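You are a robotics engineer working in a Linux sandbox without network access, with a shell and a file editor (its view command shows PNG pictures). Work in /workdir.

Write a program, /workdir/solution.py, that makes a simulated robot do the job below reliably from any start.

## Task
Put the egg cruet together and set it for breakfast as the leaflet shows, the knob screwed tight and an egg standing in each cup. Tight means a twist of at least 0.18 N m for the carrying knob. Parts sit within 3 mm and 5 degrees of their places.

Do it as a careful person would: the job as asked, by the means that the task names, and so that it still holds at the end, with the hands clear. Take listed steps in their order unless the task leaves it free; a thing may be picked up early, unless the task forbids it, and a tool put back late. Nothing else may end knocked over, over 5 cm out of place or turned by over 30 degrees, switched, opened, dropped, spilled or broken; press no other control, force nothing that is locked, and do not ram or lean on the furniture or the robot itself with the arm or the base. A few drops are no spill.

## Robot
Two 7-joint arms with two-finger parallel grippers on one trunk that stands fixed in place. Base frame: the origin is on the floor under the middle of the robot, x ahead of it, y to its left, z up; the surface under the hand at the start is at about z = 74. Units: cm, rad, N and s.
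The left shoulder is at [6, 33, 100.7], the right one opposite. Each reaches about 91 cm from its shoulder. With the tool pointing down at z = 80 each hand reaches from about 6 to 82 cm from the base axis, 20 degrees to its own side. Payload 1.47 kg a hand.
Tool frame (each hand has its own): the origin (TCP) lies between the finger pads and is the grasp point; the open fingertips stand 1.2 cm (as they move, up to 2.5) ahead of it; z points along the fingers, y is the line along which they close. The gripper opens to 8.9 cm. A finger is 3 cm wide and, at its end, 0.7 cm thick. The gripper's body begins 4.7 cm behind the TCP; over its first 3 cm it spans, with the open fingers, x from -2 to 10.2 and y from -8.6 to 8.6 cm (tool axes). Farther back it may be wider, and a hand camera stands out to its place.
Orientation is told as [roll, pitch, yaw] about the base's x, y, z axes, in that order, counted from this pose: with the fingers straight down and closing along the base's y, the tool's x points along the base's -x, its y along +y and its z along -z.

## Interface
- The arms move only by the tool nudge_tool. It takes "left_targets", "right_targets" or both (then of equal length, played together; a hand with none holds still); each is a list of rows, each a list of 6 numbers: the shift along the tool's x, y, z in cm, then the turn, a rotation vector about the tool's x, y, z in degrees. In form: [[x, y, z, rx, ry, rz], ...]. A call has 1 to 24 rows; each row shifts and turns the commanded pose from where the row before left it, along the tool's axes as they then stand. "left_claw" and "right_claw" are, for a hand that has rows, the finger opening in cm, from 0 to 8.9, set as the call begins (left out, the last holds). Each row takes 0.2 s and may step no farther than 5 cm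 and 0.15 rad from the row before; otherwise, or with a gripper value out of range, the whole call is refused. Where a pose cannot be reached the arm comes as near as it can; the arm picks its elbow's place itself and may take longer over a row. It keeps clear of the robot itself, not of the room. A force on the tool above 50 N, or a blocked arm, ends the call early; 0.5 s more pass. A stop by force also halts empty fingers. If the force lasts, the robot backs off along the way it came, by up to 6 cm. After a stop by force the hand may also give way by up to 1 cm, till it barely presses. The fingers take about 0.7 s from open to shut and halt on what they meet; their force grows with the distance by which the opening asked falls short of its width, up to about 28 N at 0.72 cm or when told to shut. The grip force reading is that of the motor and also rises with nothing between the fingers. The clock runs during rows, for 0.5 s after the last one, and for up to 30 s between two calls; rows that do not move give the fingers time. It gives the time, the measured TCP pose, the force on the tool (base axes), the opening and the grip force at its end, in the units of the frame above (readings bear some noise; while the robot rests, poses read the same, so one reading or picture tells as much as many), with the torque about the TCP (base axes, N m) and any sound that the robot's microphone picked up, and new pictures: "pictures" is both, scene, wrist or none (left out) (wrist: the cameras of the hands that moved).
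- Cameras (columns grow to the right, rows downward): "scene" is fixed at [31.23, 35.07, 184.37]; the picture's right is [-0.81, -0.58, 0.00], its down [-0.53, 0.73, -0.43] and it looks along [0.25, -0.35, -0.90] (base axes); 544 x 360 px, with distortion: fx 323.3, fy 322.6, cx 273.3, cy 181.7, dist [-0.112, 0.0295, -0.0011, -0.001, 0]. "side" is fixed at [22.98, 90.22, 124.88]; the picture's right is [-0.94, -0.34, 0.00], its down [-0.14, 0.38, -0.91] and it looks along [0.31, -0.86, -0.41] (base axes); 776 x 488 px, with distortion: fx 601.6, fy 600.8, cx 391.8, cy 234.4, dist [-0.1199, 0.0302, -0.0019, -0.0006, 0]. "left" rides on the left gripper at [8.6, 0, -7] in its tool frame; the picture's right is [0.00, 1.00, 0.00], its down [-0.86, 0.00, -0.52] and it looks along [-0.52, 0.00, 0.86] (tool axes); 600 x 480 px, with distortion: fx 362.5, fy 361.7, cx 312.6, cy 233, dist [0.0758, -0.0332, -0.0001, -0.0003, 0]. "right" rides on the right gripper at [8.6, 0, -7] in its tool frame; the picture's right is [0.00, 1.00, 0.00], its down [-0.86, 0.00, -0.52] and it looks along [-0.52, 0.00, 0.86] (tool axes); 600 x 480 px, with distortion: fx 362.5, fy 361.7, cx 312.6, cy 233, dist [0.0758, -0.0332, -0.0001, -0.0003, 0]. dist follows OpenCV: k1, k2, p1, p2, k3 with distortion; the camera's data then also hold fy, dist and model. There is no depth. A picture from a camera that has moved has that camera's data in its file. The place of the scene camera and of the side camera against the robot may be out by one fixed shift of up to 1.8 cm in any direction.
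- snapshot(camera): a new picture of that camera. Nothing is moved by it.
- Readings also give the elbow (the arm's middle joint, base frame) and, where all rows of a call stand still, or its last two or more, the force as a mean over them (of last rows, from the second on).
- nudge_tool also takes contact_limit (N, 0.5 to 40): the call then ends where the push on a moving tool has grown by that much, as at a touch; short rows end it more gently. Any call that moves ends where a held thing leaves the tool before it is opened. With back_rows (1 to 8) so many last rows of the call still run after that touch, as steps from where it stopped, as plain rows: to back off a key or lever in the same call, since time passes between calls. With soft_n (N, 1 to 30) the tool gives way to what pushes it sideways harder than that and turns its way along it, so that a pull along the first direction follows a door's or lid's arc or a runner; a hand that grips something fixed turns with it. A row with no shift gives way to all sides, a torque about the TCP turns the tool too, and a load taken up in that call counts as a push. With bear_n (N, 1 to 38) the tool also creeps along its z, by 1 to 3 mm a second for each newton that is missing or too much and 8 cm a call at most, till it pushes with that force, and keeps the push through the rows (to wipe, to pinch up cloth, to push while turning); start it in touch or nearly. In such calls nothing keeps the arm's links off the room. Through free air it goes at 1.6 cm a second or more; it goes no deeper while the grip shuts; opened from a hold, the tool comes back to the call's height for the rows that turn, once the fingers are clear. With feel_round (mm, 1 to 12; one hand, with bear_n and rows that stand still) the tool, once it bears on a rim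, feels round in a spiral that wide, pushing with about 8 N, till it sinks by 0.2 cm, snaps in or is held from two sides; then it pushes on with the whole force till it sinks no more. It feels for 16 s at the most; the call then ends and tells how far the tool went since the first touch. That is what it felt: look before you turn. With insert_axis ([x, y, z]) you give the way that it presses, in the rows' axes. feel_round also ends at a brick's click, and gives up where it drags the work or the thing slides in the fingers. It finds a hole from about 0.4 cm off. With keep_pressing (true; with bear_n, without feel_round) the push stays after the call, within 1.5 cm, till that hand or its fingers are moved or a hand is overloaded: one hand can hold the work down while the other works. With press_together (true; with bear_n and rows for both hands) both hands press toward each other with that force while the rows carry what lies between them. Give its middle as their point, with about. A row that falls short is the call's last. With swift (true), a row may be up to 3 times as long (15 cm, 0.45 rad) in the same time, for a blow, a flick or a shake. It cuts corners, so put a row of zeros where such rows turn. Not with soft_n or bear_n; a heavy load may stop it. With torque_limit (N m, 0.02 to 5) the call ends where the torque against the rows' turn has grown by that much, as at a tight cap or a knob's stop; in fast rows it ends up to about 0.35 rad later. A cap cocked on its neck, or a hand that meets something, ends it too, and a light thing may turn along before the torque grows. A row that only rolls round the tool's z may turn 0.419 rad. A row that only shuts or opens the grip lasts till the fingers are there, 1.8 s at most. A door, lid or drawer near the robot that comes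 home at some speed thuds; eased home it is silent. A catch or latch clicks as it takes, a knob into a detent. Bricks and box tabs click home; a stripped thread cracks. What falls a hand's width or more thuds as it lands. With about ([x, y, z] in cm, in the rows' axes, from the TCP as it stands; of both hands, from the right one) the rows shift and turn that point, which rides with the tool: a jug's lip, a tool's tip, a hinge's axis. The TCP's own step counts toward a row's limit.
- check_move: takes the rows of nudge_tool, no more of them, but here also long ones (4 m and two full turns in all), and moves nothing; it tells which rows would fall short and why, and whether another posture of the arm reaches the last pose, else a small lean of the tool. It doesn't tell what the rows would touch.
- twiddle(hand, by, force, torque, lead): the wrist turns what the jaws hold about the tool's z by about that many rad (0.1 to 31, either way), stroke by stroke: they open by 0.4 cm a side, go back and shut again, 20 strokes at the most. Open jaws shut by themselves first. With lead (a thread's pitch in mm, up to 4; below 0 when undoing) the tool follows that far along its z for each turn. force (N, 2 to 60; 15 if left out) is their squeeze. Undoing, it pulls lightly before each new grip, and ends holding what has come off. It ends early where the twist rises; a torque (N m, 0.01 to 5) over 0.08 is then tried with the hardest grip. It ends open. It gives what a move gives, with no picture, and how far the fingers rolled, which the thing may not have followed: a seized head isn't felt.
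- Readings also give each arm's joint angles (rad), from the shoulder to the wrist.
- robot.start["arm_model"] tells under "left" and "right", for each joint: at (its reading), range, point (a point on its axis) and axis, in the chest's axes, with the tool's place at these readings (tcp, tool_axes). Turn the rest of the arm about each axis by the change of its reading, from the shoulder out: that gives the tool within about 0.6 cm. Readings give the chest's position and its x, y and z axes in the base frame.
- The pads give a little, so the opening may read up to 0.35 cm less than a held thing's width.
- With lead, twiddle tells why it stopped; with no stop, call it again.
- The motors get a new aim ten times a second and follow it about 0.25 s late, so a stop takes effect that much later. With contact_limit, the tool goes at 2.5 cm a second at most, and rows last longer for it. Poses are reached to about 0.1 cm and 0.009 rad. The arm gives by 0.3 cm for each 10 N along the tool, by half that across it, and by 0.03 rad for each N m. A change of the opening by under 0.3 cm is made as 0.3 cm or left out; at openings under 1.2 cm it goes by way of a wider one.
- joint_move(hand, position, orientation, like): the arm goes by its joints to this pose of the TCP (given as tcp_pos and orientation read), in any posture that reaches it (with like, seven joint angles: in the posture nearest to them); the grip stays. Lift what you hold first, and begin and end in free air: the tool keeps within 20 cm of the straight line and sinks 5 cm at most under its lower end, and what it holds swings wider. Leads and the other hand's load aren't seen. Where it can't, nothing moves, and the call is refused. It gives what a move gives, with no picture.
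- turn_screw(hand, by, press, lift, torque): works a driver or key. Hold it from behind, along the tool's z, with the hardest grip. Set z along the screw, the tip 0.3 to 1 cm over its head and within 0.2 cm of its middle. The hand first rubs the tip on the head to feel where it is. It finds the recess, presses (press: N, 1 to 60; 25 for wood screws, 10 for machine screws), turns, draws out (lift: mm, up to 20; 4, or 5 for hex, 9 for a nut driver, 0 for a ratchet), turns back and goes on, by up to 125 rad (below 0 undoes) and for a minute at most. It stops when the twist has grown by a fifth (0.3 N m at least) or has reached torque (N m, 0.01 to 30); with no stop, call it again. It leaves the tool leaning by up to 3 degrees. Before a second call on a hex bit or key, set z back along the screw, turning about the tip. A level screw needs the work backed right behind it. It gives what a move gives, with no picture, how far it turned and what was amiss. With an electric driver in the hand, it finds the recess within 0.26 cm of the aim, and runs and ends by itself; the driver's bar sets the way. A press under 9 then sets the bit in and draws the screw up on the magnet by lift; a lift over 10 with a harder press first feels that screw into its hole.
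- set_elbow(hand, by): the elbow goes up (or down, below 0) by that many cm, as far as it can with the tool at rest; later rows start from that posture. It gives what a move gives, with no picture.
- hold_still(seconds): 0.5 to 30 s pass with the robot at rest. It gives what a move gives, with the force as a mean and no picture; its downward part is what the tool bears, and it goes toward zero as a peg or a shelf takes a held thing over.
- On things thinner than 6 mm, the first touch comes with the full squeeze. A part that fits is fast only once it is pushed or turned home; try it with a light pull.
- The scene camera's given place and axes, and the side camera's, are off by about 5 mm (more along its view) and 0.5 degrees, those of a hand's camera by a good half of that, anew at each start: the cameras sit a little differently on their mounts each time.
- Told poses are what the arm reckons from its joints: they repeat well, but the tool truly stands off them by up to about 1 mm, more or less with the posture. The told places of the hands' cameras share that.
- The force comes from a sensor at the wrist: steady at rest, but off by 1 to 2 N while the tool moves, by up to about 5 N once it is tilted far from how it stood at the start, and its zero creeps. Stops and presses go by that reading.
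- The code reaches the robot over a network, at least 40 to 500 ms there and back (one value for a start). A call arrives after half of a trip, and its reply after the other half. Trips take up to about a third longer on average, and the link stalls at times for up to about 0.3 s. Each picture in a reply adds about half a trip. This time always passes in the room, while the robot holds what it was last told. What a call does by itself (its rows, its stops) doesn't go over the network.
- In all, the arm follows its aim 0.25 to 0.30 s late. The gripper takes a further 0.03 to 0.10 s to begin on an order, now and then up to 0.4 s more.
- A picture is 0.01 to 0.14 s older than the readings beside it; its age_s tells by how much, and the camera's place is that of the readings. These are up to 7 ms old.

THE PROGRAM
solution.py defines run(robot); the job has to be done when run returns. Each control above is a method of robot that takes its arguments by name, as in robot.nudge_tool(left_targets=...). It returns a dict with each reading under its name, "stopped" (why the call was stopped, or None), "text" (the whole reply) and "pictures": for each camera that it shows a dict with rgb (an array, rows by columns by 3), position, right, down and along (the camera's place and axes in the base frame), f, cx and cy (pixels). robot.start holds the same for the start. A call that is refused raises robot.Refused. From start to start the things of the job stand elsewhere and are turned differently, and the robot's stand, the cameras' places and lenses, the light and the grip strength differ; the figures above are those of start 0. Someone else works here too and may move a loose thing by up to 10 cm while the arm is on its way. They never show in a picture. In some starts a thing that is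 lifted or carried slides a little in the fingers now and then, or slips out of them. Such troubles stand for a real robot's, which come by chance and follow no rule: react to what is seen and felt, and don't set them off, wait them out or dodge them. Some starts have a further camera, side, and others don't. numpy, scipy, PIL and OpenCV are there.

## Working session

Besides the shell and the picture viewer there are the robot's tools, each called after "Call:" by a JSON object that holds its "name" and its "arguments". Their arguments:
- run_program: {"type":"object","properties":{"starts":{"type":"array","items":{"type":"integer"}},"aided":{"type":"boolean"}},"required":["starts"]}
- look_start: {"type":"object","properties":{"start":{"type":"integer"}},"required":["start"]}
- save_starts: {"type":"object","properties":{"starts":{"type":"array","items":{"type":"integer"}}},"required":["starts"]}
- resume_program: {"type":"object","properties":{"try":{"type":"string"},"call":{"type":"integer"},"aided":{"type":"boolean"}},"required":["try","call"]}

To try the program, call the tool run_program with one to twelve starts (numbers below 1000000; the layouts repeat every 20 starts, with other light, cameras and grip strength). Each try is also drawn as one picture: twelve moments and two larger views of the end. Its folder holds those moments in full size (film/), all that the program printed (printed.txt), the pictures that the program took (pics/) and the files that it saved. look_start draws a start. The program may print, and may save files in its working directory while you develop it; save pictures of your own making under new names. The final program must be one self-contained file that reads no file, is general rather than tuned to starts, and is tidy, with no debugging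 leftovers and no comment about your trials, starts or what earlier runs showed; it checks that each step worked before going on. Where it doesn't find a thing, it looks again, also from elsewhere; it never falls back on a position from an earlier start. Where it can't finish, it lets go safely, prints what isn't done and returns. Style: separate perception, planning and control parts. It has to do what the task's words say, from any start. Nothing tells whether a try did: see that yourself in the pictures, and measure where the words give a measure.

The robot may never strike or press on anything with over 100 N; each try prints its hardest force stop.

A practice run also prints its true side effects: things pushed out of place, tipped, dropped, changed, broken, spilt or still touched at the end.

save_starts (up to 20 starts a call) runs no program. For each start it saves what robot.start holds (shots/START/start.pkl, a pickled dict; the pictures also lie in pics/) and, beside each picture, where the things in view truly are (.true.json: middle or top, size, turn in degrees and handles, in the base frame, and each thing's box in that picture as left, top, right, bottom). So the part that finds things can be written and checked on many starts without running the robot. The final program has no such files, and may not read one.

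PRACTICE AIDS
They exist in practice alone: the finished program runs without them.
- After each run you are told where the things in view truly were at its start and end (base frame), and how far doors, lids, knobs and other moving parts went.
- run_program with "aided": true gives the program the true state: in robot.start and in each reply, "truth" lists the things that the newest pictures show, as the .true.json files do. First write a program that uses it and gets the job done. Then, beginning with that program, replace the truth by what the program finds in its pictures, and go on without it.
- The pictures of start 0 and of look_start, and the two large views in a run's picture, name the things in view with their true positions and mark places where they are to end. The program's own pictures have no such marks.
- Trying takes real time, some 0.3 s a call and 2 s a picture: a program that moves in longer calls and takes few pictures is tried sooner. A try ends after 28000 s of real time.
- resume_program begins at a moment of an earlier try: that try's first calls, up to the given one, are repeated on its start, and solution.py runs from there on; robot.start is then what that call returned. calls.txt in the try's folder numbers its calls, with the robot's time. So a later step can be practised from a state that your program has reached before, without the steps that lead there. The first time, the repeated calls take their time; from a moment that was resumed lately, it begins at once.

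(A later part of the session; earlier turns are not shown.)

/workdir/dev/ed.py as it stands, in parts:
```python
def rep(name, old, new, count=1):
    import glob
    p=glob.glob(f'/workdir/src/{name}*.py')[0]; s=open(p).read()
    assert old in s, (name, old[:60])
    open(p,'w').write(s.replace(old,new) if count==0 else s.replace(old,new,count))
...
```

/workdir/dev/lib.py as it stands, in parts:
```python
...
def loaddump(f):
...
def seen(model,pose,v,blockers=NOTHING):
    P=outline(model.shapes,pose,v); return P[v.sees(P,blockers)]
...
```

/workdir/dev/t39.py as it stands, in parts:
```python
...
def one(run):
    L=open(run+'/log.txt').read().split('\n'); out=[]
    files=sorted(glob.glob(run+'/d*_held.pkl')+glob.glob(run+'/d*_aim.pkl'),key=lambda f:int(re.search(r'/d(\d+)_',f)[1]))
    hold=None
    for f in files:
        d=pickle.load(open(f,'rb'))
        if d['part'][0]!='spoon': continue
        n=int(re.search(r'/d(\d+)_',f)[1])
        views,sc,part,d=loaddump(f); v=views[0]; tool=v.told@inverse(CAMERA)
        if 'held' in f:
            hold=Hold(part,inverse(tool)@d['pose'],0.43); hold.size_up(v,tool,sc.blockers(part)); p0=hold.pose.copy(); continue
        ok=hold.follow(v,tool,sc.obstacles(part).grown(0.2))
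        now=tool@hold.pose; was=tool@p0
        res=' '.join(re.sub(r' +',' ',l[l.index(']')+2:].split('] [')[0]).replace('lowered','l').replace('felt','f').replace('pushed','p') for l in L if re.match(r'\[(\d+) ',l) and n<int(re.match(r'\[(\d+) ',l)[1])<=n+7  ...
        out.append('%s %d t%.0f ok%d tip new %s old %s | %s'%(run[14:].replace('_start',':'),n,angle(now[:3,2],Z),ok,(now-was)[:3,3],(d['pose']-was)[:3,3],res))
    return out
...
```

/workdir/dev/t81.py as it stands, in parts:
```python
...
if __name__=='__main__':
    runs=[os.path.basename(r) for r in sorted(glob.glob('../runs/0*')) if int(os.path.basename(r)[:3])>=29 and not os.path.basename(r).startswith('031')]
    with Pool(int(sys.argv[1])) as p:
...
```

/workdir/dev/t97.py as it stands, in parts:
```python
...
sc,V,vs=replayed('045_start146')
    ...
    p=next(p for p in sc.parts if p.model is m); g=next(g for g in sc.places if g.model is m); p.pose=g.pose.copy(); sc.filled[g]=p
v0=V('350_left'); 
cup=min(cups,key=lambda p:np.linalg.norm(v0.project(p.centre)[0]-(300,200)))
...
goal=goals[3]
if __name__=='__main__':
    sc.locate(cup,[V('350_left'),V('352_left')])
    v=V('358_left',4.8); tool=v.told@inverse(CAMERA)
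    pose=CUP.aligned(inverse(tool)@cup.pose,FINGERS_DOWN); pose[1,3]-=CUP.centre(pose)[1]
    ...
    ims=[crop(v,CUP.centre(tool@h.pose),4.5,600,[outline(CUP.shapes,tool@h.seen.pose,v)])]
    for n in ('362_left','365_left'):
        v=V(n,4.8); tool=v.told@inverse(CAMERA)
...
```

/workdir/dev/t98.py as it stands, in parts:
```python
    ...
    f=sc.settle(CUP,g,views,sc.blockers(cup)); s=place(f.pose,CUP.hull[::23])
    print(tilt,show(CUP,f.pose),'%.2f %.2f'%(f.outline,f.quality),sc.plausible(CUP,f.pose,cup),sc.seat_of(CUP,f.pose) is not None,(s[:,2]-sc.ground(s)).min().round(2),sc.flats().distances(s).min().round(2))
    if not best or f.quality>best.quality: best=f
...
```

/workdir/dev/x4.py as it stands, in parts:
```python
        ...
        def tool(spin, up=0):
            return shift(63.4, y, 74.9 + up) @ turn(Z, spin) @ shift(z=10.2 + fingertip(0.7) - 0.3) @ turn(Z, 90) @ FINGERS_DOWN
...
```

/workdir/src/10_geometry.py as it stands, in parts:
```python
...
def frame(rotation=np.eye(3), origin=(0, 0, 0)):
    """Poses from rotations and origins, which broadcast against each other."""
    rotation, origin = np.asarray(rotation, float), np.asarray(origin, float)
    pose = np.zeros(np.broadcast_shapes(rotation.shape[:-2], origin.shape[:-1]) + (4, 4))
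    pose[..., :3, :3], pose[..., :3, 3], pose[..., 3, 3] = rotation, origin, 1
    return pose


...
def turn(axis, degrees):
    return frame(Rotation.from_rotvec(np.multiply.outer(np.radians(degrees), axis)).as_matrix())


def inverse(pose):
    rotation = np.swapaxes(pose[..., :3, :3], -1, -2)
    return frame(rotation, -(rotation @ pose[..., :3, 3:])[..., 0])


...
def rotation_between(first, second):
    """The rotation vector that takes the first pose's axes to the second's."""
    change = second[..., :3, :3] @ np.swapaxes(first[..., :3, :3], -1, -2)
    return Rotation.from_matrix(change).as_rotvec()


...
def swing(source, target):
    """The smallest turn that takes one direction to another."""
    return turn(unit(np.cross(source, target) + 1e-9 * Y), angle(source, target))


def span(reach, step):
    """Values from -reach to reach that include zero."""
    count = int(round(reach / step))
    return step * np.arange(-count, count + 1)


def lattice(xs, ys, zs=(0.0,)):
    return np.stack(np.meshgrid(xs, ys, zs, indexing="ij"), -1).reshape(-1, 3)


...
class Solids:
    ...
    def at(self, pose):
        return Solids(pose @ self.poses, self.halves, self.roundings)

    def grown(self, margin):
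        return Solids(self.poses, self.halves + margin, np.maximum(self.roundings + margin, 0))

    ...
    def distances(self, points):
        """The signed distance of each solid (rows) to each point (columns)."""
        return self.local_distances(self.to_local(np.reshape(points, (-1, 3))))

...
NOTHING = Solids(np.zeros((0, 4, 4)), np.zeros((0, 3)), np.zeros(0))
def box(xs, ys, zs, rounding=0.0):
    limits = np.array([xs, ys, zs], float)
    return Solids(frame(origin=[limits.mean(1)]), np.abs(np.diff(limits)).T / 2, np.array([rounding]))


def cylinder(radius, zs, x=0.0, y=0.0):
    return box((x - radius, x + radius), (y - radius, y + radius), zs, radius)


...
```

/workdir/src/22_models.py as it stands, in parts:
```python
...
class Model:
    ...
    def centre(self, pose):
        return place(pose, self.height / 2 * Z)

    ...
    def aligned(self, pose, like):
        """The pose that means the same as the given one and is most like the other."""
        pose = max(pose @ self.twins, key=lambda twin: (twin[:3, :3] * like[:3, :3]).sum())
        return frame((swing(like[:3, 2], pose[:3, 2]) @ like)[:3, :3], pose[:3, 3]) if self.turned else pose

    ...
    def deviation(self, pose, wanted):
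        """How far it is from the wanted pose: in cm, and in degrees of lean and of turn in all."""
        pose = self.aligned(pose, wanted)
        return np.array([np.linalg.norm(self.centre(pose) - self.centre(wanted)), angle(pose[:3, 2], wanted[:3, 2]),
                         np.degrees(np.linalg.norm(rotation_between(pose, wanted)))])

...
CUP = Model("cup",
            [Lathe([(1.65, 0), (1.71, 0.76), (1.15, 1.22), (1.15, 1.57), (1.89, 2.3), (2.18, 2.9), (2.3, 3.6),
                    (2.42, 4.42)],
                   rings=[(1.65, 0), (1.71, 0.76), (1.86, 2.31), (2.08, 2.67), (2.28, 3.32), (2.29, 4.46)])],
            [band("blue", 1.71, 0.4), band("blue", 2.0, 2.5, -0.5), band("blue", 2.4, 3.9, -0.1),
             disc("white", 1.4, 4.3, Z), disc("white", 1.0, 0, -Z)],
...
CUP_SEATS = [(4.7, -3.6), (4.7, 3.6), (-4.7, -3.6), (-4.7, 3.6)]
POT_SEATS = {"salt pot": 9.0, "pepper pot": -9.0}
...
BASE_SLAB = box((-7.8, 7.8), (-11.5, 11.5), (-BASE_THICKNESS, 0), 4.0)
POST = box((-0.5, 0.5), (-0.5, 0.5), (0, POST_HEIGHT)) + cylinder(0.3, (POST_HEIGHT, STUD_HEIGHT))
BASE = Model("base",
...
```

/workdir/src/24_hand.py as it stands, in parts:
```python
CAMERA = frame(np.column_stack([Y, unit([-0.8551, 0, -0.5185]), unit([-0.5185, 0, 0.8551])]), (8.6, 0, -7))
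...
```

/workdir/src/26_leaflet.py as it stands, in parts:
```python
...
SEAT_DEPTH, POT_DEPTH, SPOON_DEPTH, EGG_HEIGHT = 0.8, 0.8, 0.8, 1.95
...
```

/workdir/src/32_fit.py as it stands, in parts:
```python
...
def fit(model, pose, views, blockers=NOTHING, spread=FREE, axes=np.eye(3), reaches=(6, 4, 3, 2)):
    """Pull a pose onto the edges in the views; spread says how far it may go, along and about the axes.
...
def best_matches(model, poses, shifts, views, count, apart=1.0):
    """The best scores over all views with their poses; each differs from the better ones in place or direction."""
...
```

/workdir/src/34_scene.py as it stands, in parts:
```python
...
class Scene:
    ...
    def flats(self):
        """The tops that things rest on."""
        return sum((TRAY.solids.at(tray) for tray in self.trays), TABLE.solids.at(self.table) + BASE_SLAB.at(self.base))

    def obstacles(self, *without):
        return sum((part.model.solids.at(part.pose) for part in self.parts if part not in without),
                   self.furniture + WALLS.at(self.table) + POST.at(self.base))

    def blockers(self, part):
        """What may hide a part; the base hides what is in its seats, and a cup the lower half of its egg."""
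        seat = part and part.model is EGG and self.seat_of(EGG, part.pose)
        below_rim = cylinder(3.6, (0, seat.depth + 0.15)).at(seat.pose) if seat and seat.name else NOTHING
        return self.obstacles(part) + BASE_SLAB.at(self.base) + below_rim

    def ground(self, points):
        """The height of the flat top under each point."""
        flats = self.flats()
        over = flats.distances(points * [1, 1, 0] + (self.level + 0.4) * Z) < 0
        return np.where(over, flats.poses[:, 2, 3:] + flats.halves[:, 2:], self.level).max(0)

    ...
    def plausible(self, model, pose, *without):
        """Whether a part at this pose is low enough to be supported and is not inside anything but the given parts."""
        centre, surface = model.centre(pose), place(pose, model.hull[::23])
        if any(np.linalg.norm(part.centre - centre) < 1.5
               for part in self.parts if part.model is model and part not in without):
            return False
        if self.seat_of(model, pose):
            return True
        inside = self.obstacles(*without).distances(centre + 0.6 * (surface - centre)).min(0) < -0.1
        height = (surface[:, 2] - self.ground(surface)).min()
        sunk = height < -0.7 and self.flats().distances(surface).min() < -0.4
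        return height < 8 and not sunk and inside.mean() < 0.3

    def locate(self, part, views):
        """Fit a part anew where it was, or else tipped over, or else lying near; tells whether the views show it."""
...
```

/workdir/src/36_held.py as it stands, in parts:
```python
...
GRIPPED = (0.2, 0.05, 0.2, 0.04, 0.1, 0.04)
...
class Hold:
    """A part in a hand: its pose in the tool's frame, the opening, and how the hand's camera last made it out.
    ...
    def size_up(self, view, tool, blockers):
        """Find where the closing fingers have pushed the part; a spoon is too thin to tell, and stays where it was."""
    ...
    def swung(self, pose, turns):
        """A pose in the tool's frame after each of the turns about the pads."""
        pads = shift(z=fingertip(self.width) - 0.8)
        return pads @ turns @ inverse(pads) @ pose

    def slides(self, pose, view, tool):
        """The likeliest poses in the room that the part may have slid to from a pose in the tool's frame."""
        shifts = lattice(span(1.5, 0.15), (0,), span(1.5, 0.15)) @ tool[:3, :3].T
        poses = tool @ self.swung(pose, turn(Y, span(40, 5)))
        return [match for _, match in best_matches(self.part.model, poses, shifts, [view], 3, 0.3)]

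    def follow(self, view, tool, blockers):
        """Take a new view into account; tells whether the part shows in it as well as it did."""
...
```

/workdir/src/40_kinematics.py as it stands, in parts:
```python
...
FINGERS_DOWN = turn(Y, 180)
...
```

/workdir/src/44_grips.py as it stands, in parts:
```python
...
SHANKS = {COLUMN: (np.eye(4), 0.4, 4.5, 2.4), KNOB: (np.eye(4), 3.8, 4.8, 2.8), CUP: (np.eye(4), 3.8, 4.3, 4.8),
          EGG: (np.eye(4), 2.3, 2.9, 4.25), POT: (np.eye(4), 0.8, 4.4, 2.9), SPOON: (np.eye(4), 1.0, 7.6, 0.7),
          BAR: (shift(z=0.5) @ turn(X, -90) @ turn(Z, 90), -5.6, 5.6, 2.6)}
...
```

View /workdir/tmp/a.png

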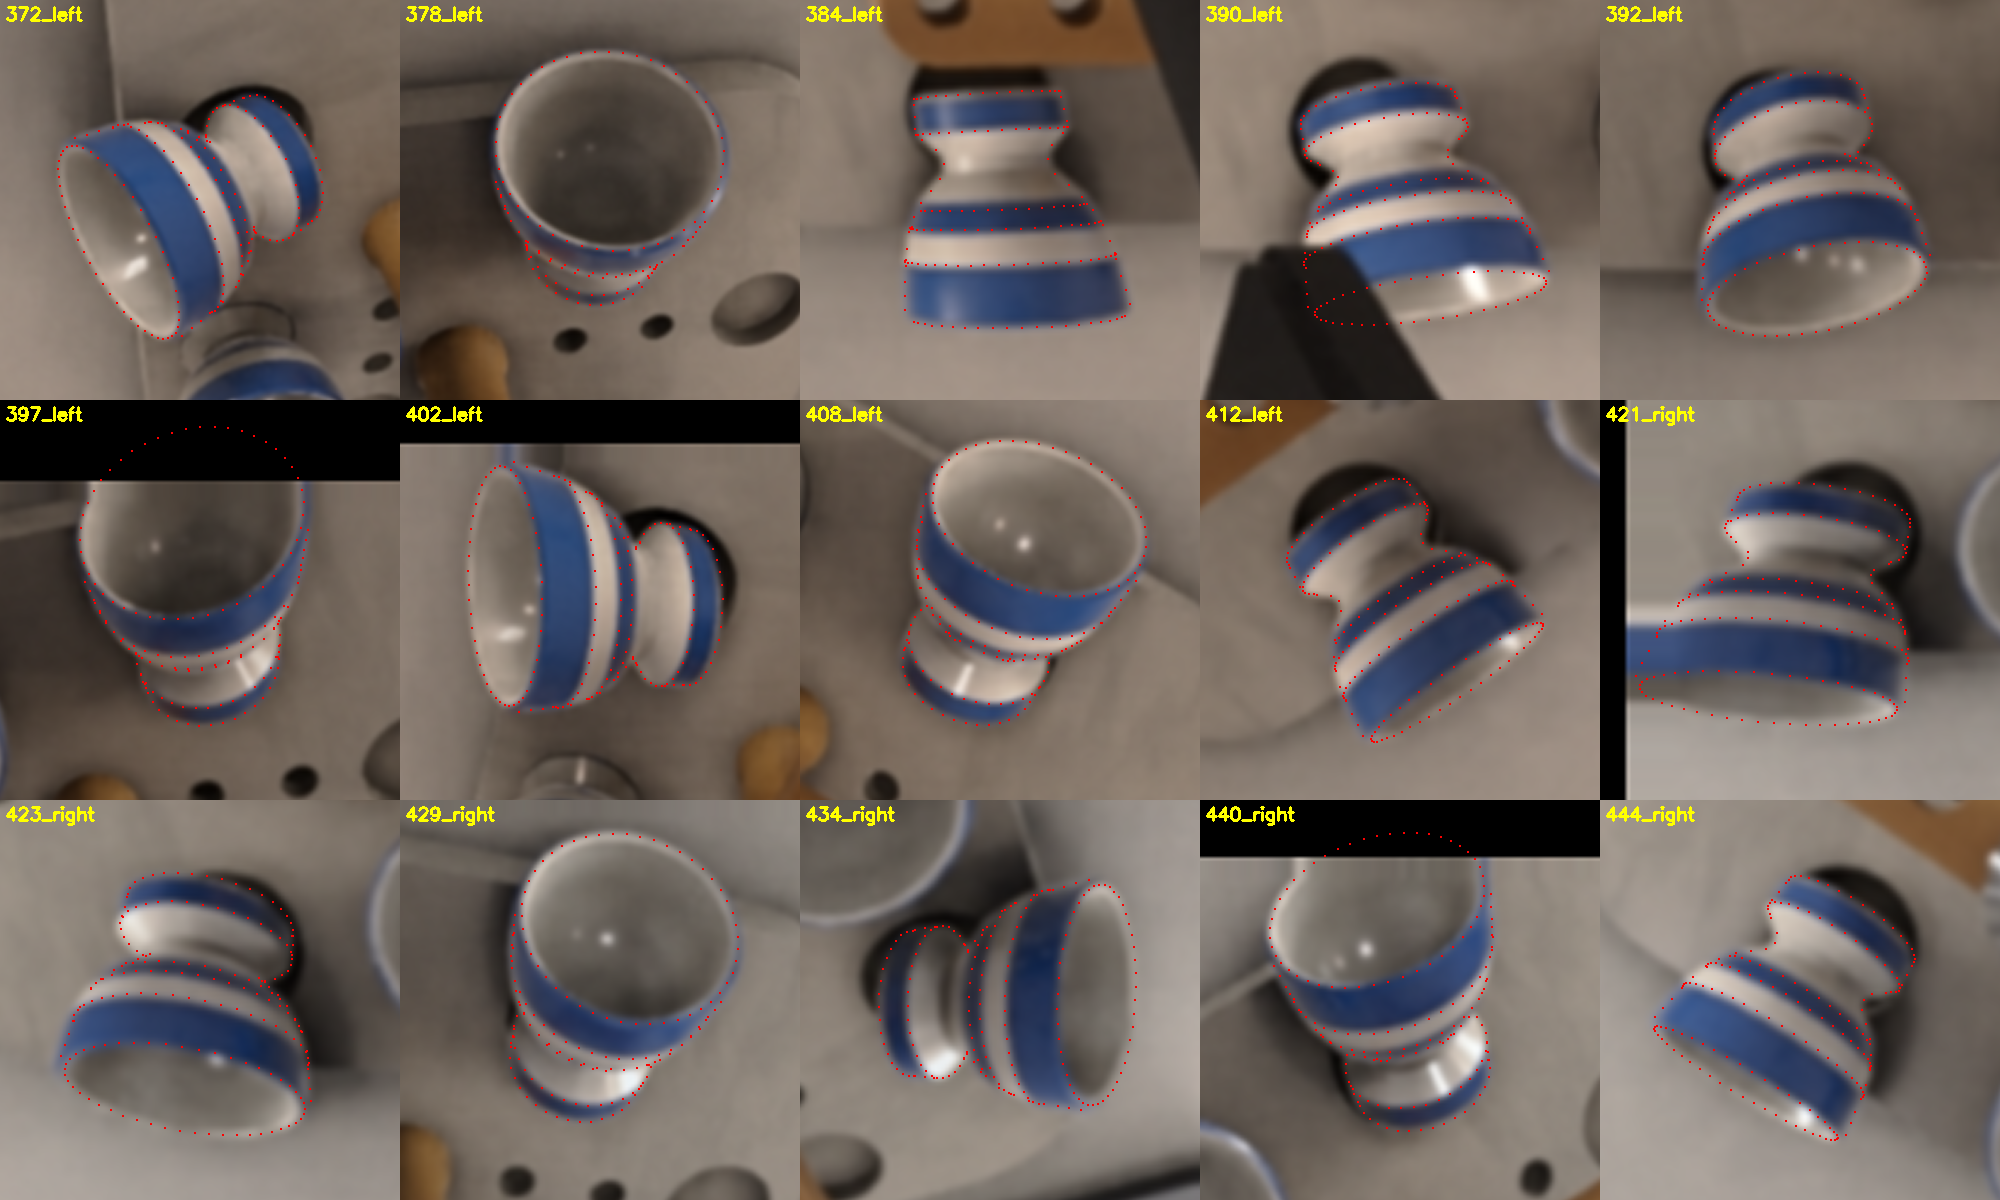

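```bash
cd /workdir/dev; cat > t99.py <<'E'
from t97 import *
sc.locate(cup,[V('350_left'),V('352_left')])
v=V('358_left',4.8); tool=v.told@inverse(CAMERA)
pose=CUP.aligned(inverse(tool)@cup.pose,FINGERS_DOWN); pose[1,3]-=CUP.centre(pose)[1]
h=Hold(cup,pose,4.8); h.size_up(v,tool,sc.blockers(cup))
v=V('362_left',4.8); tool=v.told@inverse(CAMERA); bl=sc.obstacles(cup).grown(.2)
def rel(p):
    p=CUP.aligned(inverse(tool)@p,h.seen.pose); return '%s %.0f'%((CUP.centre(p)-CUP.centre(h.seen.pose)).round(2),np.degrees(rotation_between(h.seen.pose,p))[1])
shifts = lattice(span(1.5, 0.15), (0,), span(1.5, 0.15)) @ tool[:3, :3].T
for a in span(40,5):
    poses = tool @ h.swung(h.seen.pose, turn(Y, [a]))
    for s,p in best_matches(CUP,poses,shifts,[v],1,0.3):
        f=fit(CUP,p,[v],bl,GRIPPED,tool[:3,:3],reaches=(8,5,3,2)); print(a,'%.3f'%s,rel(p),'->',rel(f.pose),'%.2f %.2f'%(f.outline,f.paint))
print([rel(p) for p in h.slides(h.seen.pose,v,tool)])
E
python t99.py; ls ../runs/*/d*_aim.pkl | wc -l; grep -h SLID ../runs/0[2-4]*/log.txt | cut -c1-170 | tail -60; cat ../src/30_view.py | sed -n 1,121p
```

```text
locate cup [57.43 44.9  76.98] t0 h-142 q 0.78 0.99 2.0 ERR [ 0.03 -0.1  -0.12] truth tilt 0
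held 4.80 [-0.005 -0.004 -0.001] q 0.71 0.67 1.0 ERR [ 0.01 -0.04 -0.12] truth tilt 0
-40 0.438 [-2.27  0.    0.31] -40 -> [-2.26 -0.    0.31] -40 0.39 0.43
-35 0.443 [-2.12  0.    0.41] -35 -> [-2.08 -0.01  0.44] -34 0.44 0.43
-30 0.413 [-1.96 -0.    0.51] -30 -> [-1.95 -0.01  0.44] -31 0.41 0.54
-25 0.432 [-1.34  0.   -0.02] -25 -> [-1.14 -0.04  0.05] -21 0.56 0.53
-20 0.480 [-0.87  0.   -0.25] -20 -> [-0.84  0.   -0.19] -20 0.48 0.43
-15 0.347 [-1.6 -0.   0.4] -15 -> [-1.4  -0.03  0.33] -11 0.35 0.41
-10 0.345 [-0.22  0.   -0.32] -10 -> [-0.12 -0.04 -0.61] -12 0.41 0.52
-5 0.333 [-0.18  0.   -0.75] -5 -> [ 0.05  0.04 -0.8 ] 1 0.76 0.23
0 0.340 [-0.15  0.   -0.45] 0 -> [ 0.04  0.04 -0.79] 1 0.75 0.23
5 0.375 [-0.12 -0.   -0.76] 5 -> [-0.03  0.05 -0.78] 5 0.51 0.31
10 0.327 [-0.09  0.   -0.49] 10 -> [-0.19  0.04 -0.5 ] 6 0.47 0.33
15 0.257 [-0.66 -0.    1.11] 15 -> [-0.66  0.05  1.04] 13 0.40 0.31
20 0.223 [-0.64 -0.   -0.6 ] 20 -> [-0.69  0.02 -0.63] 19 0.33 0.20
25 0.225 [-0.02 -0.   -1.13] 25 -> [-0.05 -0.04 -1.12] 24 0.35 0.29
30 0.155 [ 0.29 -0.   -1.22] 30 -> [ 0.14 -0.03 -1.3 ] 25 0.29 0.27
35 0.137 [-0.01  0.   -0.57] 35 -> [-0.13 -0.02 -0.61] 32 0.22 0.20
40 0.110 [-0.17  0.   -0.09] 40 -> [-0.13 -0.01 -0.12] 42 0.15 0.18
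['[-0.87  0.   -0.25] -20', '[-1.17 -0.    0.2 ] -20', '[-2.12  0.    0.41] -35']
1690
[831 1773 140] follow cup [1.33 0.01 0.78 1.52 0.03 0.99] [ 0.13 -3.7   0.16] q 0.98 1.00 still 0.06 was 0.72 SLID
[999 2146 211] follow pot [-0.24  0.02  1.49 -0.27  0.    1.49] [-0.14  0.33 -0.02] q 0.81 0.83 still 0.27 was 0.68 SLID
[735 1616 143] follow spoon [ 0.28 -0.15 -0.04 -0.12  0.12  0.02] [ 1.28  1.97 -0.13] q 0.65 0.50 still 0.48 was 0.58 SLID
[125 275 40] follow spoon bar [0.04 0.01 0.15 0.04 0.01 0.15] [ 0.17  0.2  -0.01] q 0.78 0.79 still 0.38 was 0.83 SLID
[815 1983 212] follow pot [-0.68 -0.05  0.38 -0.37  0.06  0.09] [ 0.91 -4.42 -0.67] q 0.63 0.71 still 0.34 was 0.64 SLID
[817 1986 213] follow pot [-0.67  0.    0.3   0.6   0.01 -0.53] [  0.11 -15.57   0.07] q 0.68 0.71 still 0.19 was 0.63 SLID
[853 2068 221] follow pot [-0.03  0.06  0.05 -0.03  0.03  0.05] [-0.09 -0.07  0.32] q 0.72 0.78 still 0.51 was 0.66 SLID
[116 260 36] follow spoon bar [-0.02 -0.01  0.14  0.01  0.01  0.13] [ 0.69 -1.76 -0.07] q 0.82 0.63 still 0.53 was 0.81 SLID
[161 359 41] follow knob [ 0.02  0.02 -0.1  -0.03  0.02 -0.04] [-0.03  0.85  0.03] q 0.78 0.86 still 0.56 was 0.50 SLID
[368 992 96] follow cup [ 0.2   0.02  0.2   0.11  0.   -0.07] [-0.12  3.71 -0.19] q 0.72 1.00 still 0.51 was 0.73 SLID
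[604 1568 171] follow pot [-0.1   0.05  1.63 -0.09 -0.03  1.63] [-0.84 -0.01  0.01] q 0.63 0.83 still 0.21 was 0.62 SLID
[729 1848 179] follow spoon [-0.17 -0.15  0.03 -0.08  0.08 -0.  ] [ 1.03 -0.45 -0.44] q 0.83 0.70 still 0.59 was 0.69 SLID
[581 1283 104] follow spoon [ 0.14 -0.15  0.01  0.03  0.12  0.02] [ 1.35  0.53 -0.09] q 0.69 0.47 still 0.45 was 0.54 SLID
[645 1582 230] follow spoon [ 0.08  0.09 -0.01  0.06 -0.01 -0.01] [-0.53  0.07  0.03] q 0.77 0.63 still 0.56 was 0.70 SLID
[199 387 36] follow spoon bar [ 0.08 -0.02  0.16  0.08 -0.01  0.16] [0.44 0.05 0.15] q 0.84 0.78 still 0.33 was 0.85 SLID
[278 692 48] follow cup [-0.05  0.16 -0.37 -0.17  0.02 -0.38] [-1.76  1.56 -0.22] q 0.79 1.00 still 0.20 was 0.66 SLID
[474 1123 127] follow egg [ 0.16  0.01  0.57  0.06 -0.01  0.59] [-0.21  0.98  0.06] q 0.86 0.80 still 0.16 was 0.89 SLID
[727 1705 236] follow pot [ 0.01  0.11  0.14  0.03 -0.09  0.12] [ 0.67  0.29 -1.96] q 0.78 0.73 still 0.22 was 0.68 SLID
[330 844 92] follow egg [ 0.03 -0.02  0.24  0.07  0.01  0.24] [ 0.26 -0.36 -0.07] q 0.92 0.82 still 0.19 was 0.87 SLID
[456 1125 123] follow pot [-0.13 -0.    0.19 -0.13 -0.01  0.18] [ 0.   -0.16  0.05] q 0.53 0.80 still 0.39 was 0.64 SLID
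[513 1242 130] follow pot [ 0.04 -0.02 -0.34 -0.07  0.04  0.34] [ 0.05  7.06 -0.66] q 0.71 0.72 still 0.50 was 0.69 SLID
[541 1296 132] follow pot [-0.14 -0.06  0.46  0.48  0.01  0.15] [ 0.7  -7.17 -0.35] q 0.69 0.73 still 0.32 was 0.61 SLID
[574 1505 188] follow spoon [ 0.26  0.18  0.01  0.03 -0.14  0.01] [-1.59  1.14 -0.06] q 0.72 0.55 still 0.47 was 0.79 SLID
[140 297 35] follow knob [ 0.08 -0.   -0.14  0.07 -0.04 -0.16] [-0.1   0.19 -0.4 ] q 0.66 0.82 still 0.34 was 0.49 SLID
[581 1422 142] follow pot [-0.04  0.05  0.19 -0.03  0.01  0.19] [-0.35 -0.12  0.  ] q 0.69 0.63 still 0.20 was 0.73 SLID
[228 572 58] follow cup [-0.01  0.07 -0.29  0.   -0.   -0.29] [-0.89 -0.19  0.12] q 0.78 0.94 still 0.38 was 0.77 SLID
[387 922 132] follow egg [-0.1  -0.01  0.21 -0.05  0.04  0.16] [ 0.43 -0.74 -0.41] q 0.94 0.85 still 0.45 was 0.90 SLID
[548 1238 169] follow egg [0.21 0.01 0.2  0.18 0.   0.23] [-0.07  0.45  0.07] q 0.96 0.83 still 0.04 was 0.92 SLID
[716 1798 132] follow spoon [ 0.09 -0.18  0.02  0.02  0.13  0.05] [ 1.42  0.39 -0.47] q 0.76 0.59 still 0.45 was 0.62 SLID
[410 912 78] follow egg [ 0.03  0.03 -0.08  0.03 -0.09 -0.08] [-1.16 -0.01  0.03] q 0.93 0.83 still 0.69 was 0.56 SLID
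[428 953 82] follow pot [-0.29 -0.    0.09 -0.29  0.02  0.23] [ 0.    1.42 -0.23] q 0.55 0.73 still 0.34 was 0.50 SLID
[596 1253 94] follow spoon [ 0.17 -0.15  0.01  0.02  0.11  0.02] [ 1.29  0.71 -0.05] q 0.82 0.48 still 0.50 was 0.56 SLID
[605 1339 119] follow spoon [ 0.06  0.12 -0.02  0.05 -0.07 -0.02] [-0.96  0.01 -0.03] q 0.78 0.55 still 0.52 was 0.74 SLID
[412 943 77] follow egg [-0.06  0.02  0.31  0.14 -0.05  0.31] [-0.74 -1.97 -0.01] q 0.81 0.82 still 0.08 was 0.85 SLID
[503 1118 93] follow pot [-0.01 -0.01 -0.32  0.01 -0.    0.03] [ 0.    3.6  -0.04] q 0.53 0.72 still 0.35 was 0.50 SLID
[577 1260 99] follow spoon [ 0.08  0.13 -0.    0.   -0.09  0.  ] [-1.06  0.37  0.07] q 0.67 0.54 still 0.49 was 0.74 SLID
[634 1374 103] follow spoon [ 0.01  0.14 -0.03 -0.04 -0.1  -0.03] [-1.15  0.24  0.09] q 0.78 0.54 still 0.54 was 0.72 SLID
[664 1430 104] follow spoon [ 0.41 -0.18 -0.09 -0.48  0.15 -0.05] [ 1.64  4.32 -0.05] q 0.75 0.44 still 0.33 was 0.52 SLID
[587 1410 183] follow pot [ 1.9   0.05  1.42 -0.15  0.02 -0.63] [-0.26 30.12 -0.14] q 0.66 0.99 still 0.40 was 0.59 SLID
[733 1704 198] follow spoon [ 0.08 -0.12 -0.03 -0.07  0.13 -0.03] [ 1.23  0.75 -0.13] q 0.80 0.53 still 0.59 was 0.69 SLID
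[561 1207 117] follow pot [ 0.1  -0.03 -0.2   0.16  0.01 -0.23] [ 0.37 -0.67 -0.21] q 0.73 0.71 still 0.38 was 0.54 SLID
[569 1234 117] follow pot [ 0.23  0.05 -0.34  0.15 -0.05 -0.3 ] [-0.91  0.86  0.5 ] q 0.76 0.68 still 0.45 was 0.73 SLID
[580 1250 117] follow pot [-0.19 -0.02  0.66 -0.99  0.02  1.22] [ 0.3   9.98 -0.25] q 0.61 0.71 still 0.28 was 0.76 SLID
[1021 2075 244] follow spoon [-0.29  0.02 -2.36  0.71 -0.02  2.36] [ 0.08 23.83  0.18] q 0.69 0.34 still 0.04 was 0.80 SLID
[2846 5551 742] follow cup [ 0.26 -0.22 -0.03  0.01 -0.01 -0.05] [2.65 3.38 0.3 ] q 0.51 1.00 still 0.29 was 0.57 SLID
[2854 5577 742] follow cup [ 0.3  -0.04 -0.17  0.09  0.   -0.17] [0.53 2.73 0.15] q 0.53 1.00 still 0.29 was 0.51 SLID
[427 1146 85] follow pot [-0.31  0.01  0.09 -0.31 -0.06  0.2 ] [0.02 1.06 0.74] q 0.60 0.71 still 0.35 was 0.48 SLID
[592 1521 114] follow spoon [-0.11 -0.14  0.    0.12  0.06  0.01] [ 0.99 -1.13  0.28] q 0.11 0.71 still 0.05 was 0.67 SLID
[1114 2721 231] follow spoon [ 0.11  0.08 -0.04 -0.04 -0.05  0.1 ] [-0.4   0.99  0.47] q 0.72 0.31 still 0.34 was 0.75 SLID
[1147 2796 231] follow spoon [ 0.23 -0.14 -0.07 -0.3   0.11 -0.06] [ 1.22  2.63 -0.07] q 0.76 0.45 still 0.44 was 0.61 SLID
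[1163 2858 232] follow spoon [-1.57 -0.01  0.59 -0.46 -0.01  0.59] [ 0.03 -5.43 -0.06] q 0.73 0.40 still 0.45 was 0.76 SLID
[1924 4357 535] follow spoon [ 0.07 -0.13 -0.11 -0.26  0.14 -0.05] [ 1.33  1.66 -0.01] q 0.61 0.50 still 0.44 was 0.71 SLID
[1050 2369 228] follow spoon [ 0.08  0.04  0.14  0.14 -0.03 -0.07] [-0.08 -1.08  0.3 ] q 0.95 0.18 still 0.59 was 0.00 SLID
[450 1048 82] follow egg [ 0.01 -0.01  0.47 -0.04 -0.01  0.47] [-0.01  0.49 -0.  ] q 0.96 0.83 still 0.06 was 0.92 SLID
[886 1939 188] follow spoon [-0.07 -0.11 -0.04 -0.07  0.11 -0.04] [1.07 0.03 0.07] q 0.84 0.46 still 0.60 was 0.60 SLID
[1074 2360 270] follow spoon [ 0.01  0.13 -0.02 -0.   -0.12  0.01] [-0.75  0.14  0.94] q 0.13 0.34 still 0.09 was 0.85 SLID
[171 320 36] follow knob [ 0.01  0.   -0.07 -0.01  0.   -0.12] [-0.    0.54  0.  ] q 0.77 0.82 still 0.44 was 0.56 SLID
[740 1552 131] follow spoon [-0.29 -0.12  0.12  0.04  0.07 -0.07] [ 0.79 -1.85 -0.45] q 0.87 0.63 still 0.53 was 0.00 SLID
[617 1458 128] follow spoon [-0.29 -0.08  0.18  0.32  0.02 -0.15] [ 0.49 -3.38 -0.15] q 0.87 0.63 still 0.62 was 0.00 SLID
[351 2333 43] follow egg [-0.76 -0.09  0.45 -0.53 -0.08  0.45] [ 0.14 -2.35 -0.01] q 0.91 0.80 still 0.33 was 0.00 SLID
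# ======================================================================================
# Perception
# ======================================================================================

DIRECTIONS = 8


def ramp(values, low, high):
    return np.clip((values - low) / (high - low), 0, 1)


class View:
    """An undistorted picture, the pose of its camera and what is known to block its sight."""

    def __init__(self, picture, mount=np.eye(4), offset=np.zeros(3)):
        axes = np.column_stack([picture["right"], picture["down"], picture["along"]])
        self.told = frame(Rotation.from_matrix(axes).as_matrix(), picture["position"] + offset)
        self.pose = self.told @ mount
        self.focal = np.array([picture["f"], picture.get("fy", picture["f"])])
        self.centre = np.array([picture["cx"], picture["cy"]])
        lens = np.array([[self.focal[0], 0, self.centre[0]], [0, self.focal[1], self.centre[1]], [0, 0, 1]])
        raw = np.asarray(picture["rgb"], np.float32)
        self.size = np.array(raw.shape[1::-1])
        maps = cv2.initUndistortRectifyMap(lens, np.array(picture.get("dist", np.zeros(5))), None, lens,
                                           tuple(self.size), cv2.CV_32FC1)
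        self.image = cv2.GaussianBlur(cv2.remap(raw, *maps, cv2.INTER_CUBIC, borderMode=cv2.BORDER_REPLICATE),
                                      (0, 0), 0.8)
        self.valid = np.all([(m > 3) & (m < limit - 4) for m, limit in zip(maps, self.size)], 0)
        self.valid[[0, -1]] = self.valid[:, [0, -1]] = False
        self.hand = NOTHING

    @property
    def eye(self):
        return self.pose[:3, 3]

    def project(self, points):
        """Pixels and depths of world points."""
        local = (points - self.eye) @ self.pose[:3, :3]
        depth = np.maximum(local[..., 2], 1e-3)
        return local[..., :2] / depth[..., None] * self.focal + self.centre, depth

    def pixel_size(self, point):
        return np.linalg.norm(point - self.eye) / self.focal[0]

    def lookup(self, image, pixels):
        columns, rows = np.moveaxis(np.clip(np.rint(pixels), 0, self.size - 1).astype(int), -1, 0)
        return image[rows, columns]

    def sees(self, points, blockers=NOTHING):
        pixels, depth = self.project(points)
        return (depth > 1) & self.lookup(self.valid, pixels) & ~(self.hand + blockers).block(points, self.eye)

    @cached_property
    def grain(self):
        """Per pixel, the direction across the edge as a doubled-angle phasor as long as the contrast."""
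        dx, dy = (cv2.Sobel(self.image, cv2.CV_32F, *order, scale=1 / 8) for order in ((1, 0), (0, 1)))
        real, imaginary = (cv2.blur(cv2.transform(part, np.full((1, 3), 1 / 3, np.float32)), (3, 3))
                           for part in (dx * dx - dy * dy, 2 * dx * dy))
        return ((real + 1j * imaginary) / np.maximum(np.hypot(real, imaginary), 1e-6) ** 0.5).astype(np.complex64)

    @cached_property
    def cues(self):
        """Maps, from 0 to 255, of edges in each direction and of each paint."""
        contrast, bearing = np.abs(self.grain) ** 2, np.angle(self.grain)
        strength = contrast / (contrast + 10)
        edges = [strength * ramp(np.cos(bearing - np.float32(2 * np.pi * k / DIRECTIONS)), 0.45, 0.9)
                 for k in range(DIRECTIONS)]
        edges = [cv2.blur(cv2.dilate(edge, np.ones((3, 3))), (3, 3)) for edge in edges]
        return (255 * np.array(edges + self.paints()) * self.valid).astype(np.uint8)

    @cached_property
    def white(self):
        """The colour that pale grey things have in this picture, most of which is some shade of grey."""
        sample = np.maximum(self.image[::6, ::6].reshape(-1, 3), 0) + 1
        tints = unit(sample) / np.median(unit(sample), axis=0)
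        neutral = sample[tints.max(1) < 1.4 * tints.min(1)]
        return np.median(neutral[neutral.sum(1) >= np.percentile(neutral.sum(1), 70)], axis=0)

    def paints(self):
        red, green, blue = np.moveaxis((self.image + 4) / (self.white + 4), 2, 0)
        warmth, redness, light = np.log(red / blue), np.log(red / green), (red + green + blue) / 3
        plain = 1 - ramp(np.abs(warmth), 0.3, 0.5)
        maps = {"tan": ramp(warmth, 0.35, 0.6) * ramp(redness, 0.12, 0.22),
                "brown": ramp(warmth, 0.3, 0.55) * ramp(redness, 0.25, 0.4),
                "yellow": ramp(np.log(green / blue), 0.4, 0.7) * (1 - ramp(redness, 0.25, 0.35)),
                "blue": ramp(-warmth, 0.3, 0.6),
                "white": plain * ramp(light, 0.25, 0.5),
                "dark": plain * (1 - ramp(light, 0.5, 0.7)),
                "plain": plain}
        return [maps[name] for name in PAINTS]

    def hints(self, points, paints):
        """Whether there are edges among the points, in several directions, and one of the paints."""
        columns, rows = np.rint(self.project(points)[0]).clip(0, self.size - 1).astype(int).T
        cues = self.cues[:, rows, columns] > 128
        return cues[:DIRECTIONS].any(1).sum() > 3 and cues[DIRECTIONS + paints].any()

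    def find_edges(self, pixels, normals, reach):
        """For each pixel, the offset along its normal to the likeliest edge, and how surely it is one.

        In the dark, less contrast will do.
        """
        offsets = np.arange(-reach - 1, reach + 1.01, 0.5)
        line = pixels[:, None] + offsets[:, None] * normals[:, None]
        aside = normals[:, None, ::-1] * [1.5, -1.5]
        profile = sum(cv2.remap(self.image, (line + k * aside).astype(np.float32), None, cv2.INTER_LINEAR,
                                borderMode=cv2.BORDER_REPLICATE) for k in (-1, 0, 1)) / 3
        contrast = np.linalg.norm(profile[:, 2:] - profile[:, :-2], axis=2) / np.sqrt(3)
        before, middle, after = contrast[:, :-2], contrast[:, 1:-1], contrast[:, 2:]
        offsets = offsets[2:-2]
        merit = np.sqrt(middle) * np.exp(-0.7 * (offsets / reach) ** 2) * (middle >= before) * (middle > after)
        rows, best = np.arange(len(pixels)), merit.argmax(1)
        before, middle, after = before[rows, best], middle[rows, best], after[rows, best]
        between = np.clip(0.25 * (before - after) / np.minimum(before - 2 * middle + after, -1e-6), -0.5, 0.5)
        found = offsets[best] + between
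        grain = self.lookup(self.grain, pixels + found[:, None] * normals)
        agreement = np.cos(np.angle(grain) - 2 * np.arctan2(normals[:, 1], normals[:, 0]))
        faint = 6 * np.clip(profile[rows, best + 2].mean(1) / 100, 0.3, 1)
        return found, middle ** 2 / (middle ** 2 + faint) * ramp(agreement, 0.3, 0.85) * (merit.max(1) > 0)
```

```bash
cd /workdir/dev; cat ed.py; cat > e65.py <<'E'
from ed import *
rep('36_held.py','''        """The likeliest poses in the room that the part may have slid to from a pose in the tool's frame."""
        shifts = lattice(span(1.5, 0.15), (0,), span(1.5, 0.15)) @ tool[:3, :3].T
        poses = tool @ self.swung(pose, turn(Y, span(40, 5)))
        return [match for _, match in best_matches(self.part.model, poses, shifts, [view], 3, 0.3)]
''','''        """Poses in the room that the part may have slid to from a pose in the tool's frame.

        They are the best matches of all and, since a slide seldom turns it much, the best for each small swing.
        """
        shifts = lattice(span(1.5, 0.15), (0,), span(1.5, 0.15)) @ tool[:3, :3].T
        searches = [(span(40, 5), 3)] + [([swing], 2) for swing in span(10, 5)]
        return [match for swings, count in searches for _, match in
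                best_matches(self.part.model, tool @ self.swung(pose, turn(Y, swings)), shifts, [view], count, 0.3)]
''')
rep('22_models.py','''POST = box((-0.5, 0.5)''','''HOLLOWS = sum([cylinder(1.75, (-SEAT_DEPTH, 0), x, y) for x, y in CUP_SEATS]
              + [cylinder(1.5, (-POT_DEPTH, 0), 0, y) for y in POT_SEATS.values()], NOTHING)
POST = box((-0.5, 0.5)''')
rep('34_scene.py','''        height = (surface[:, 2] - self.ground(surface)).min()
        sunk = height < -0.7 and self.flats().distances(surface).min() < -0.4
        return height < 8 and not sunk and inside.mean() < 0.3
''','''        heights = surface[:, 2] - self.ground(surface)
        sunk = (heights < -0.7) & (HOLLOWS.at(self.base).distances(surface).min(0) > 0.3)
        buried = sunk.any() and self.flats().distances(surface).min() < -0.4
        return heights.min() < 8 and not buried and inside.mean() < 0.3
''')
E
python e65.py; sed -i 's/(\[swing\], 2) for swing in span/([small], 2) for small in span/' ../src/36_held.py; python t97.py
cat > t100.py <<'E'
from lib import *
import lib,os,sys
from multiprocessing import Pool
new=Hold.slides
def old(self, pose, view, tool):
    shifts = lattice(span(1.5, 0.15), (0,), span(1.5, 0.15)) @ tool[:3, :3].T
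    poses = tool @ self.swung(pose, turn(Y, span(40, 5)))
    return [match for _, match in best_matches(self.part.model, poses, shifts, [view], 3, 0.3)]
def one(run):
    lib.VERBOSE=False
    fs=sorted(glob.glob(run+'/d*_held.pkl')+glob.glob(run+'/d*_aim.pkl'),key=lambda f:int(os.path.basename(f)[1:].split('_')[0]))
    out=[];n=0
    for a,b in zip(fs,fs[1:]):
        if not(a.endswith('held.pkl') and b.endswith('aim.pkl')): continue
        try:
            (v,),sc,part,d=loaddump(a); (v2,),sc2,part2,d2=loaddump(b)
        except Exception as e: continue
        if part.model is not part2.model: continue
        tool=v.told@inverse(CAMERA); tool2=v2.told@inverse(CAMERA)
        w=SHANKS[part.model][3]
        h=Hold(part,inverse(tool)@d['pose'],w); h.size_up(v,tool,sc.blockers(part))
        r=[]
        for f in (old,new):
            Hold.slides=f; g=replace(h); ok=g.follow(v2,tool2,sc2.obstacles().grown(.2)); r.append((ok,g))
        n+=1
        dev=part.model.deviation(r[0][1].pose,r[1][1].pose)
        if r[0][0]!=r[1][0] or dev[0]>0.08 or dev[1]>1.5:
            out.append('%s %s was %.2f | '%(b[8:],part.model.name,h.seen.outline)+' | '.join('%s %s %.2f'%(ok,part.model.deviation(g.pose,h.pose).round(1),g.seen.outline) for ok,g in r))
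    return n,out
if __name__=='__main__':
    runs=[r for r in sorted(glob.glob('../runs/0*')) if glob.glob(r+'/d*_aim.pkl')][::-1][:int(sys.argv[1])]
    N=0
    with Pool(2) as p:
        for n,out in p.imap(one,runs):
            N+=n
            for o in out: print(o,flush=True)
    print(N)
E
time OMP_NUM_THREADS=1 timeout 500 python t100.py 60
```

```text
def rep(name, old, new, count=1):
    import glob
    p=glob.glob(f'/workdir/src/{name}*.py')[0]; s=open(p).read()
    assert old in s, (name, old[:60])
    open(p,'w').write(s.replace(old,new) if count==0 else s.replace(old,new,count))
def cut(name, a, b, new):
    import glob
    p=glob.glob(f'/workdir/src/{name}*.py')[0]; s=open(p).read()
    i=s.index(a); j=s.index(b,i) if b else len(s)
    open(p,'w').write(s[:i]+new+s[j:])
locate cup [57.43 44.9  76.98] t0 h-142 q 0.78 0.99 2.0 ERR [ 0.03 -0.1  -0.12] truth tilt 0
held 4.80 [-0.005 -0.004 -0.001] q 0.71 0.67 1.0 ERR [ 0.01 -0.04 -0.12] truth tilt 0
[[-1.     0.    -0.004 -0.   ]
 [-0.     1.     0.002 -0.009]
 [ 0.004  0.002 -1.     5.93 ]
 [ 0.     0.     0.     1.   ]] tilt 0.23582005591675598
follow cup [-1.892  0.049 -0.174 -0.334 -0.08   0.107] [ -1.699 -20.719  -0.054] q 0.52 0.98 still 0.16 was 0.82 SLID
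base [0.015 0.055] 0.17 q 0.84 0.23
drift base [0.011 0.054 0.   ] q 0.84 0.23
[[-0.937  0.005  0.35  -1.892]
 [-0.004  1.    -0.027  0.04 ]
 [-0.35  -0.027 -0.936  5.757]
 [ 0.     0.     0.     1.   ]] [57.7  11.51 82.12] t21 h-10 tool tilt 0.42657832315908506 [58.803 11.118 77.105]
follow cup [ 1.974  0.037 -0.621  0.345  0.084 -0.9  ] [ 0.692 21.657 -0.349] q 0.79 1.00 still 0.58 was 0.52 SLID
base [0.214 0.045] 1.15 q 0.79 0.14
drift base [ 0.037  0.053 -0.   ] q 0.91 0.12
[[-1.     0.003 -0.02   0.083]
 [ 0.004  1.    -0.016  0.077]
 [ 0.02  -0.016 -1.     5.136]
 [ 0.     0.     0.     1.   ]] [59.7  11.07 83.36] t23 h-177 tool tilt 22.358646179116594 [58.835 11.124 77.105]
tipped [58.77 11.14 77.11] t0 h-170 0.09 [58.33 11.3  76.98] t33 h167 0.16
near [57.28 11.28 77.57] t63 h-179 0.49
locate cup [57.28 11.28 77.57] t63 h-179 q 0.53 0.90 2.0 ERR [ -7.52 -15.52   0.47] truth tilt 0
True
[57.34 11.09 77.02] t51 h-176 0.512218300976951 0.6254901960784314 1.9298245614035088 False None
-1.3452624295720312 -0.849478573945768 [63.506  7.482 75.705]
1301Traceback (most recent call last):
  File "/workdir/dev/e65.py", line 2, in <module>
    rep('36_held.py','''        """The likeliest poses in the room that the part may have slid to from a pose in the tool's frame."""
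    ~~~^^^^^^^^^^^^^^^^^^^^^^^^^^^^^^^^^^^^^^^^^^^^^^^^^^^^^^^^^^^^^^^^^^^^^^^^^^^^^^^^^^^^^^^^^^^^^^^^^^^^^^^^^^^^^^^^^^^^^^^^^^^^^^
            shifts = lattice(span(1.5, 0.15), (0,), span(1.5, 0.15)) @ tool[:3, :3].T
            ^^^^^^^^^^^^^^^^^^^^^^^^^^^^^^^^^^^^^^^^^^^^^^^^^^^^^^^^^^^^^^^^^^^^^^^^^
    ...<9 lines>...
                    best_matches(self.part.model, tool @ self.swung(pose, turn(Y, swings)), shifts, [view], count, 0.3)]
                    ^^^^^^^^^^^^^^^^^^^^^^^^^^^^^^^^^^^^^^^^^^^^^^^^^^^^^^^^^^^^^^^^^^^^^^^^^^^^^^^^^^^^^^^^^^^^^^^^^^^^
    ''')
    ^^^^
  File "/workdir/dev/ed.py", line 3, in rep
    p=glob.glob(f'/workdir/src/{name}*.py')[0]; s=open(p).read()
      ~~~~~~~~~~~~~~~~~~~~~~~~~~~~~~~~~~~~~^^^
IndexError: list index out of range

real	2m51.444s
user	5m7.787s
sys	0m19.181s
```

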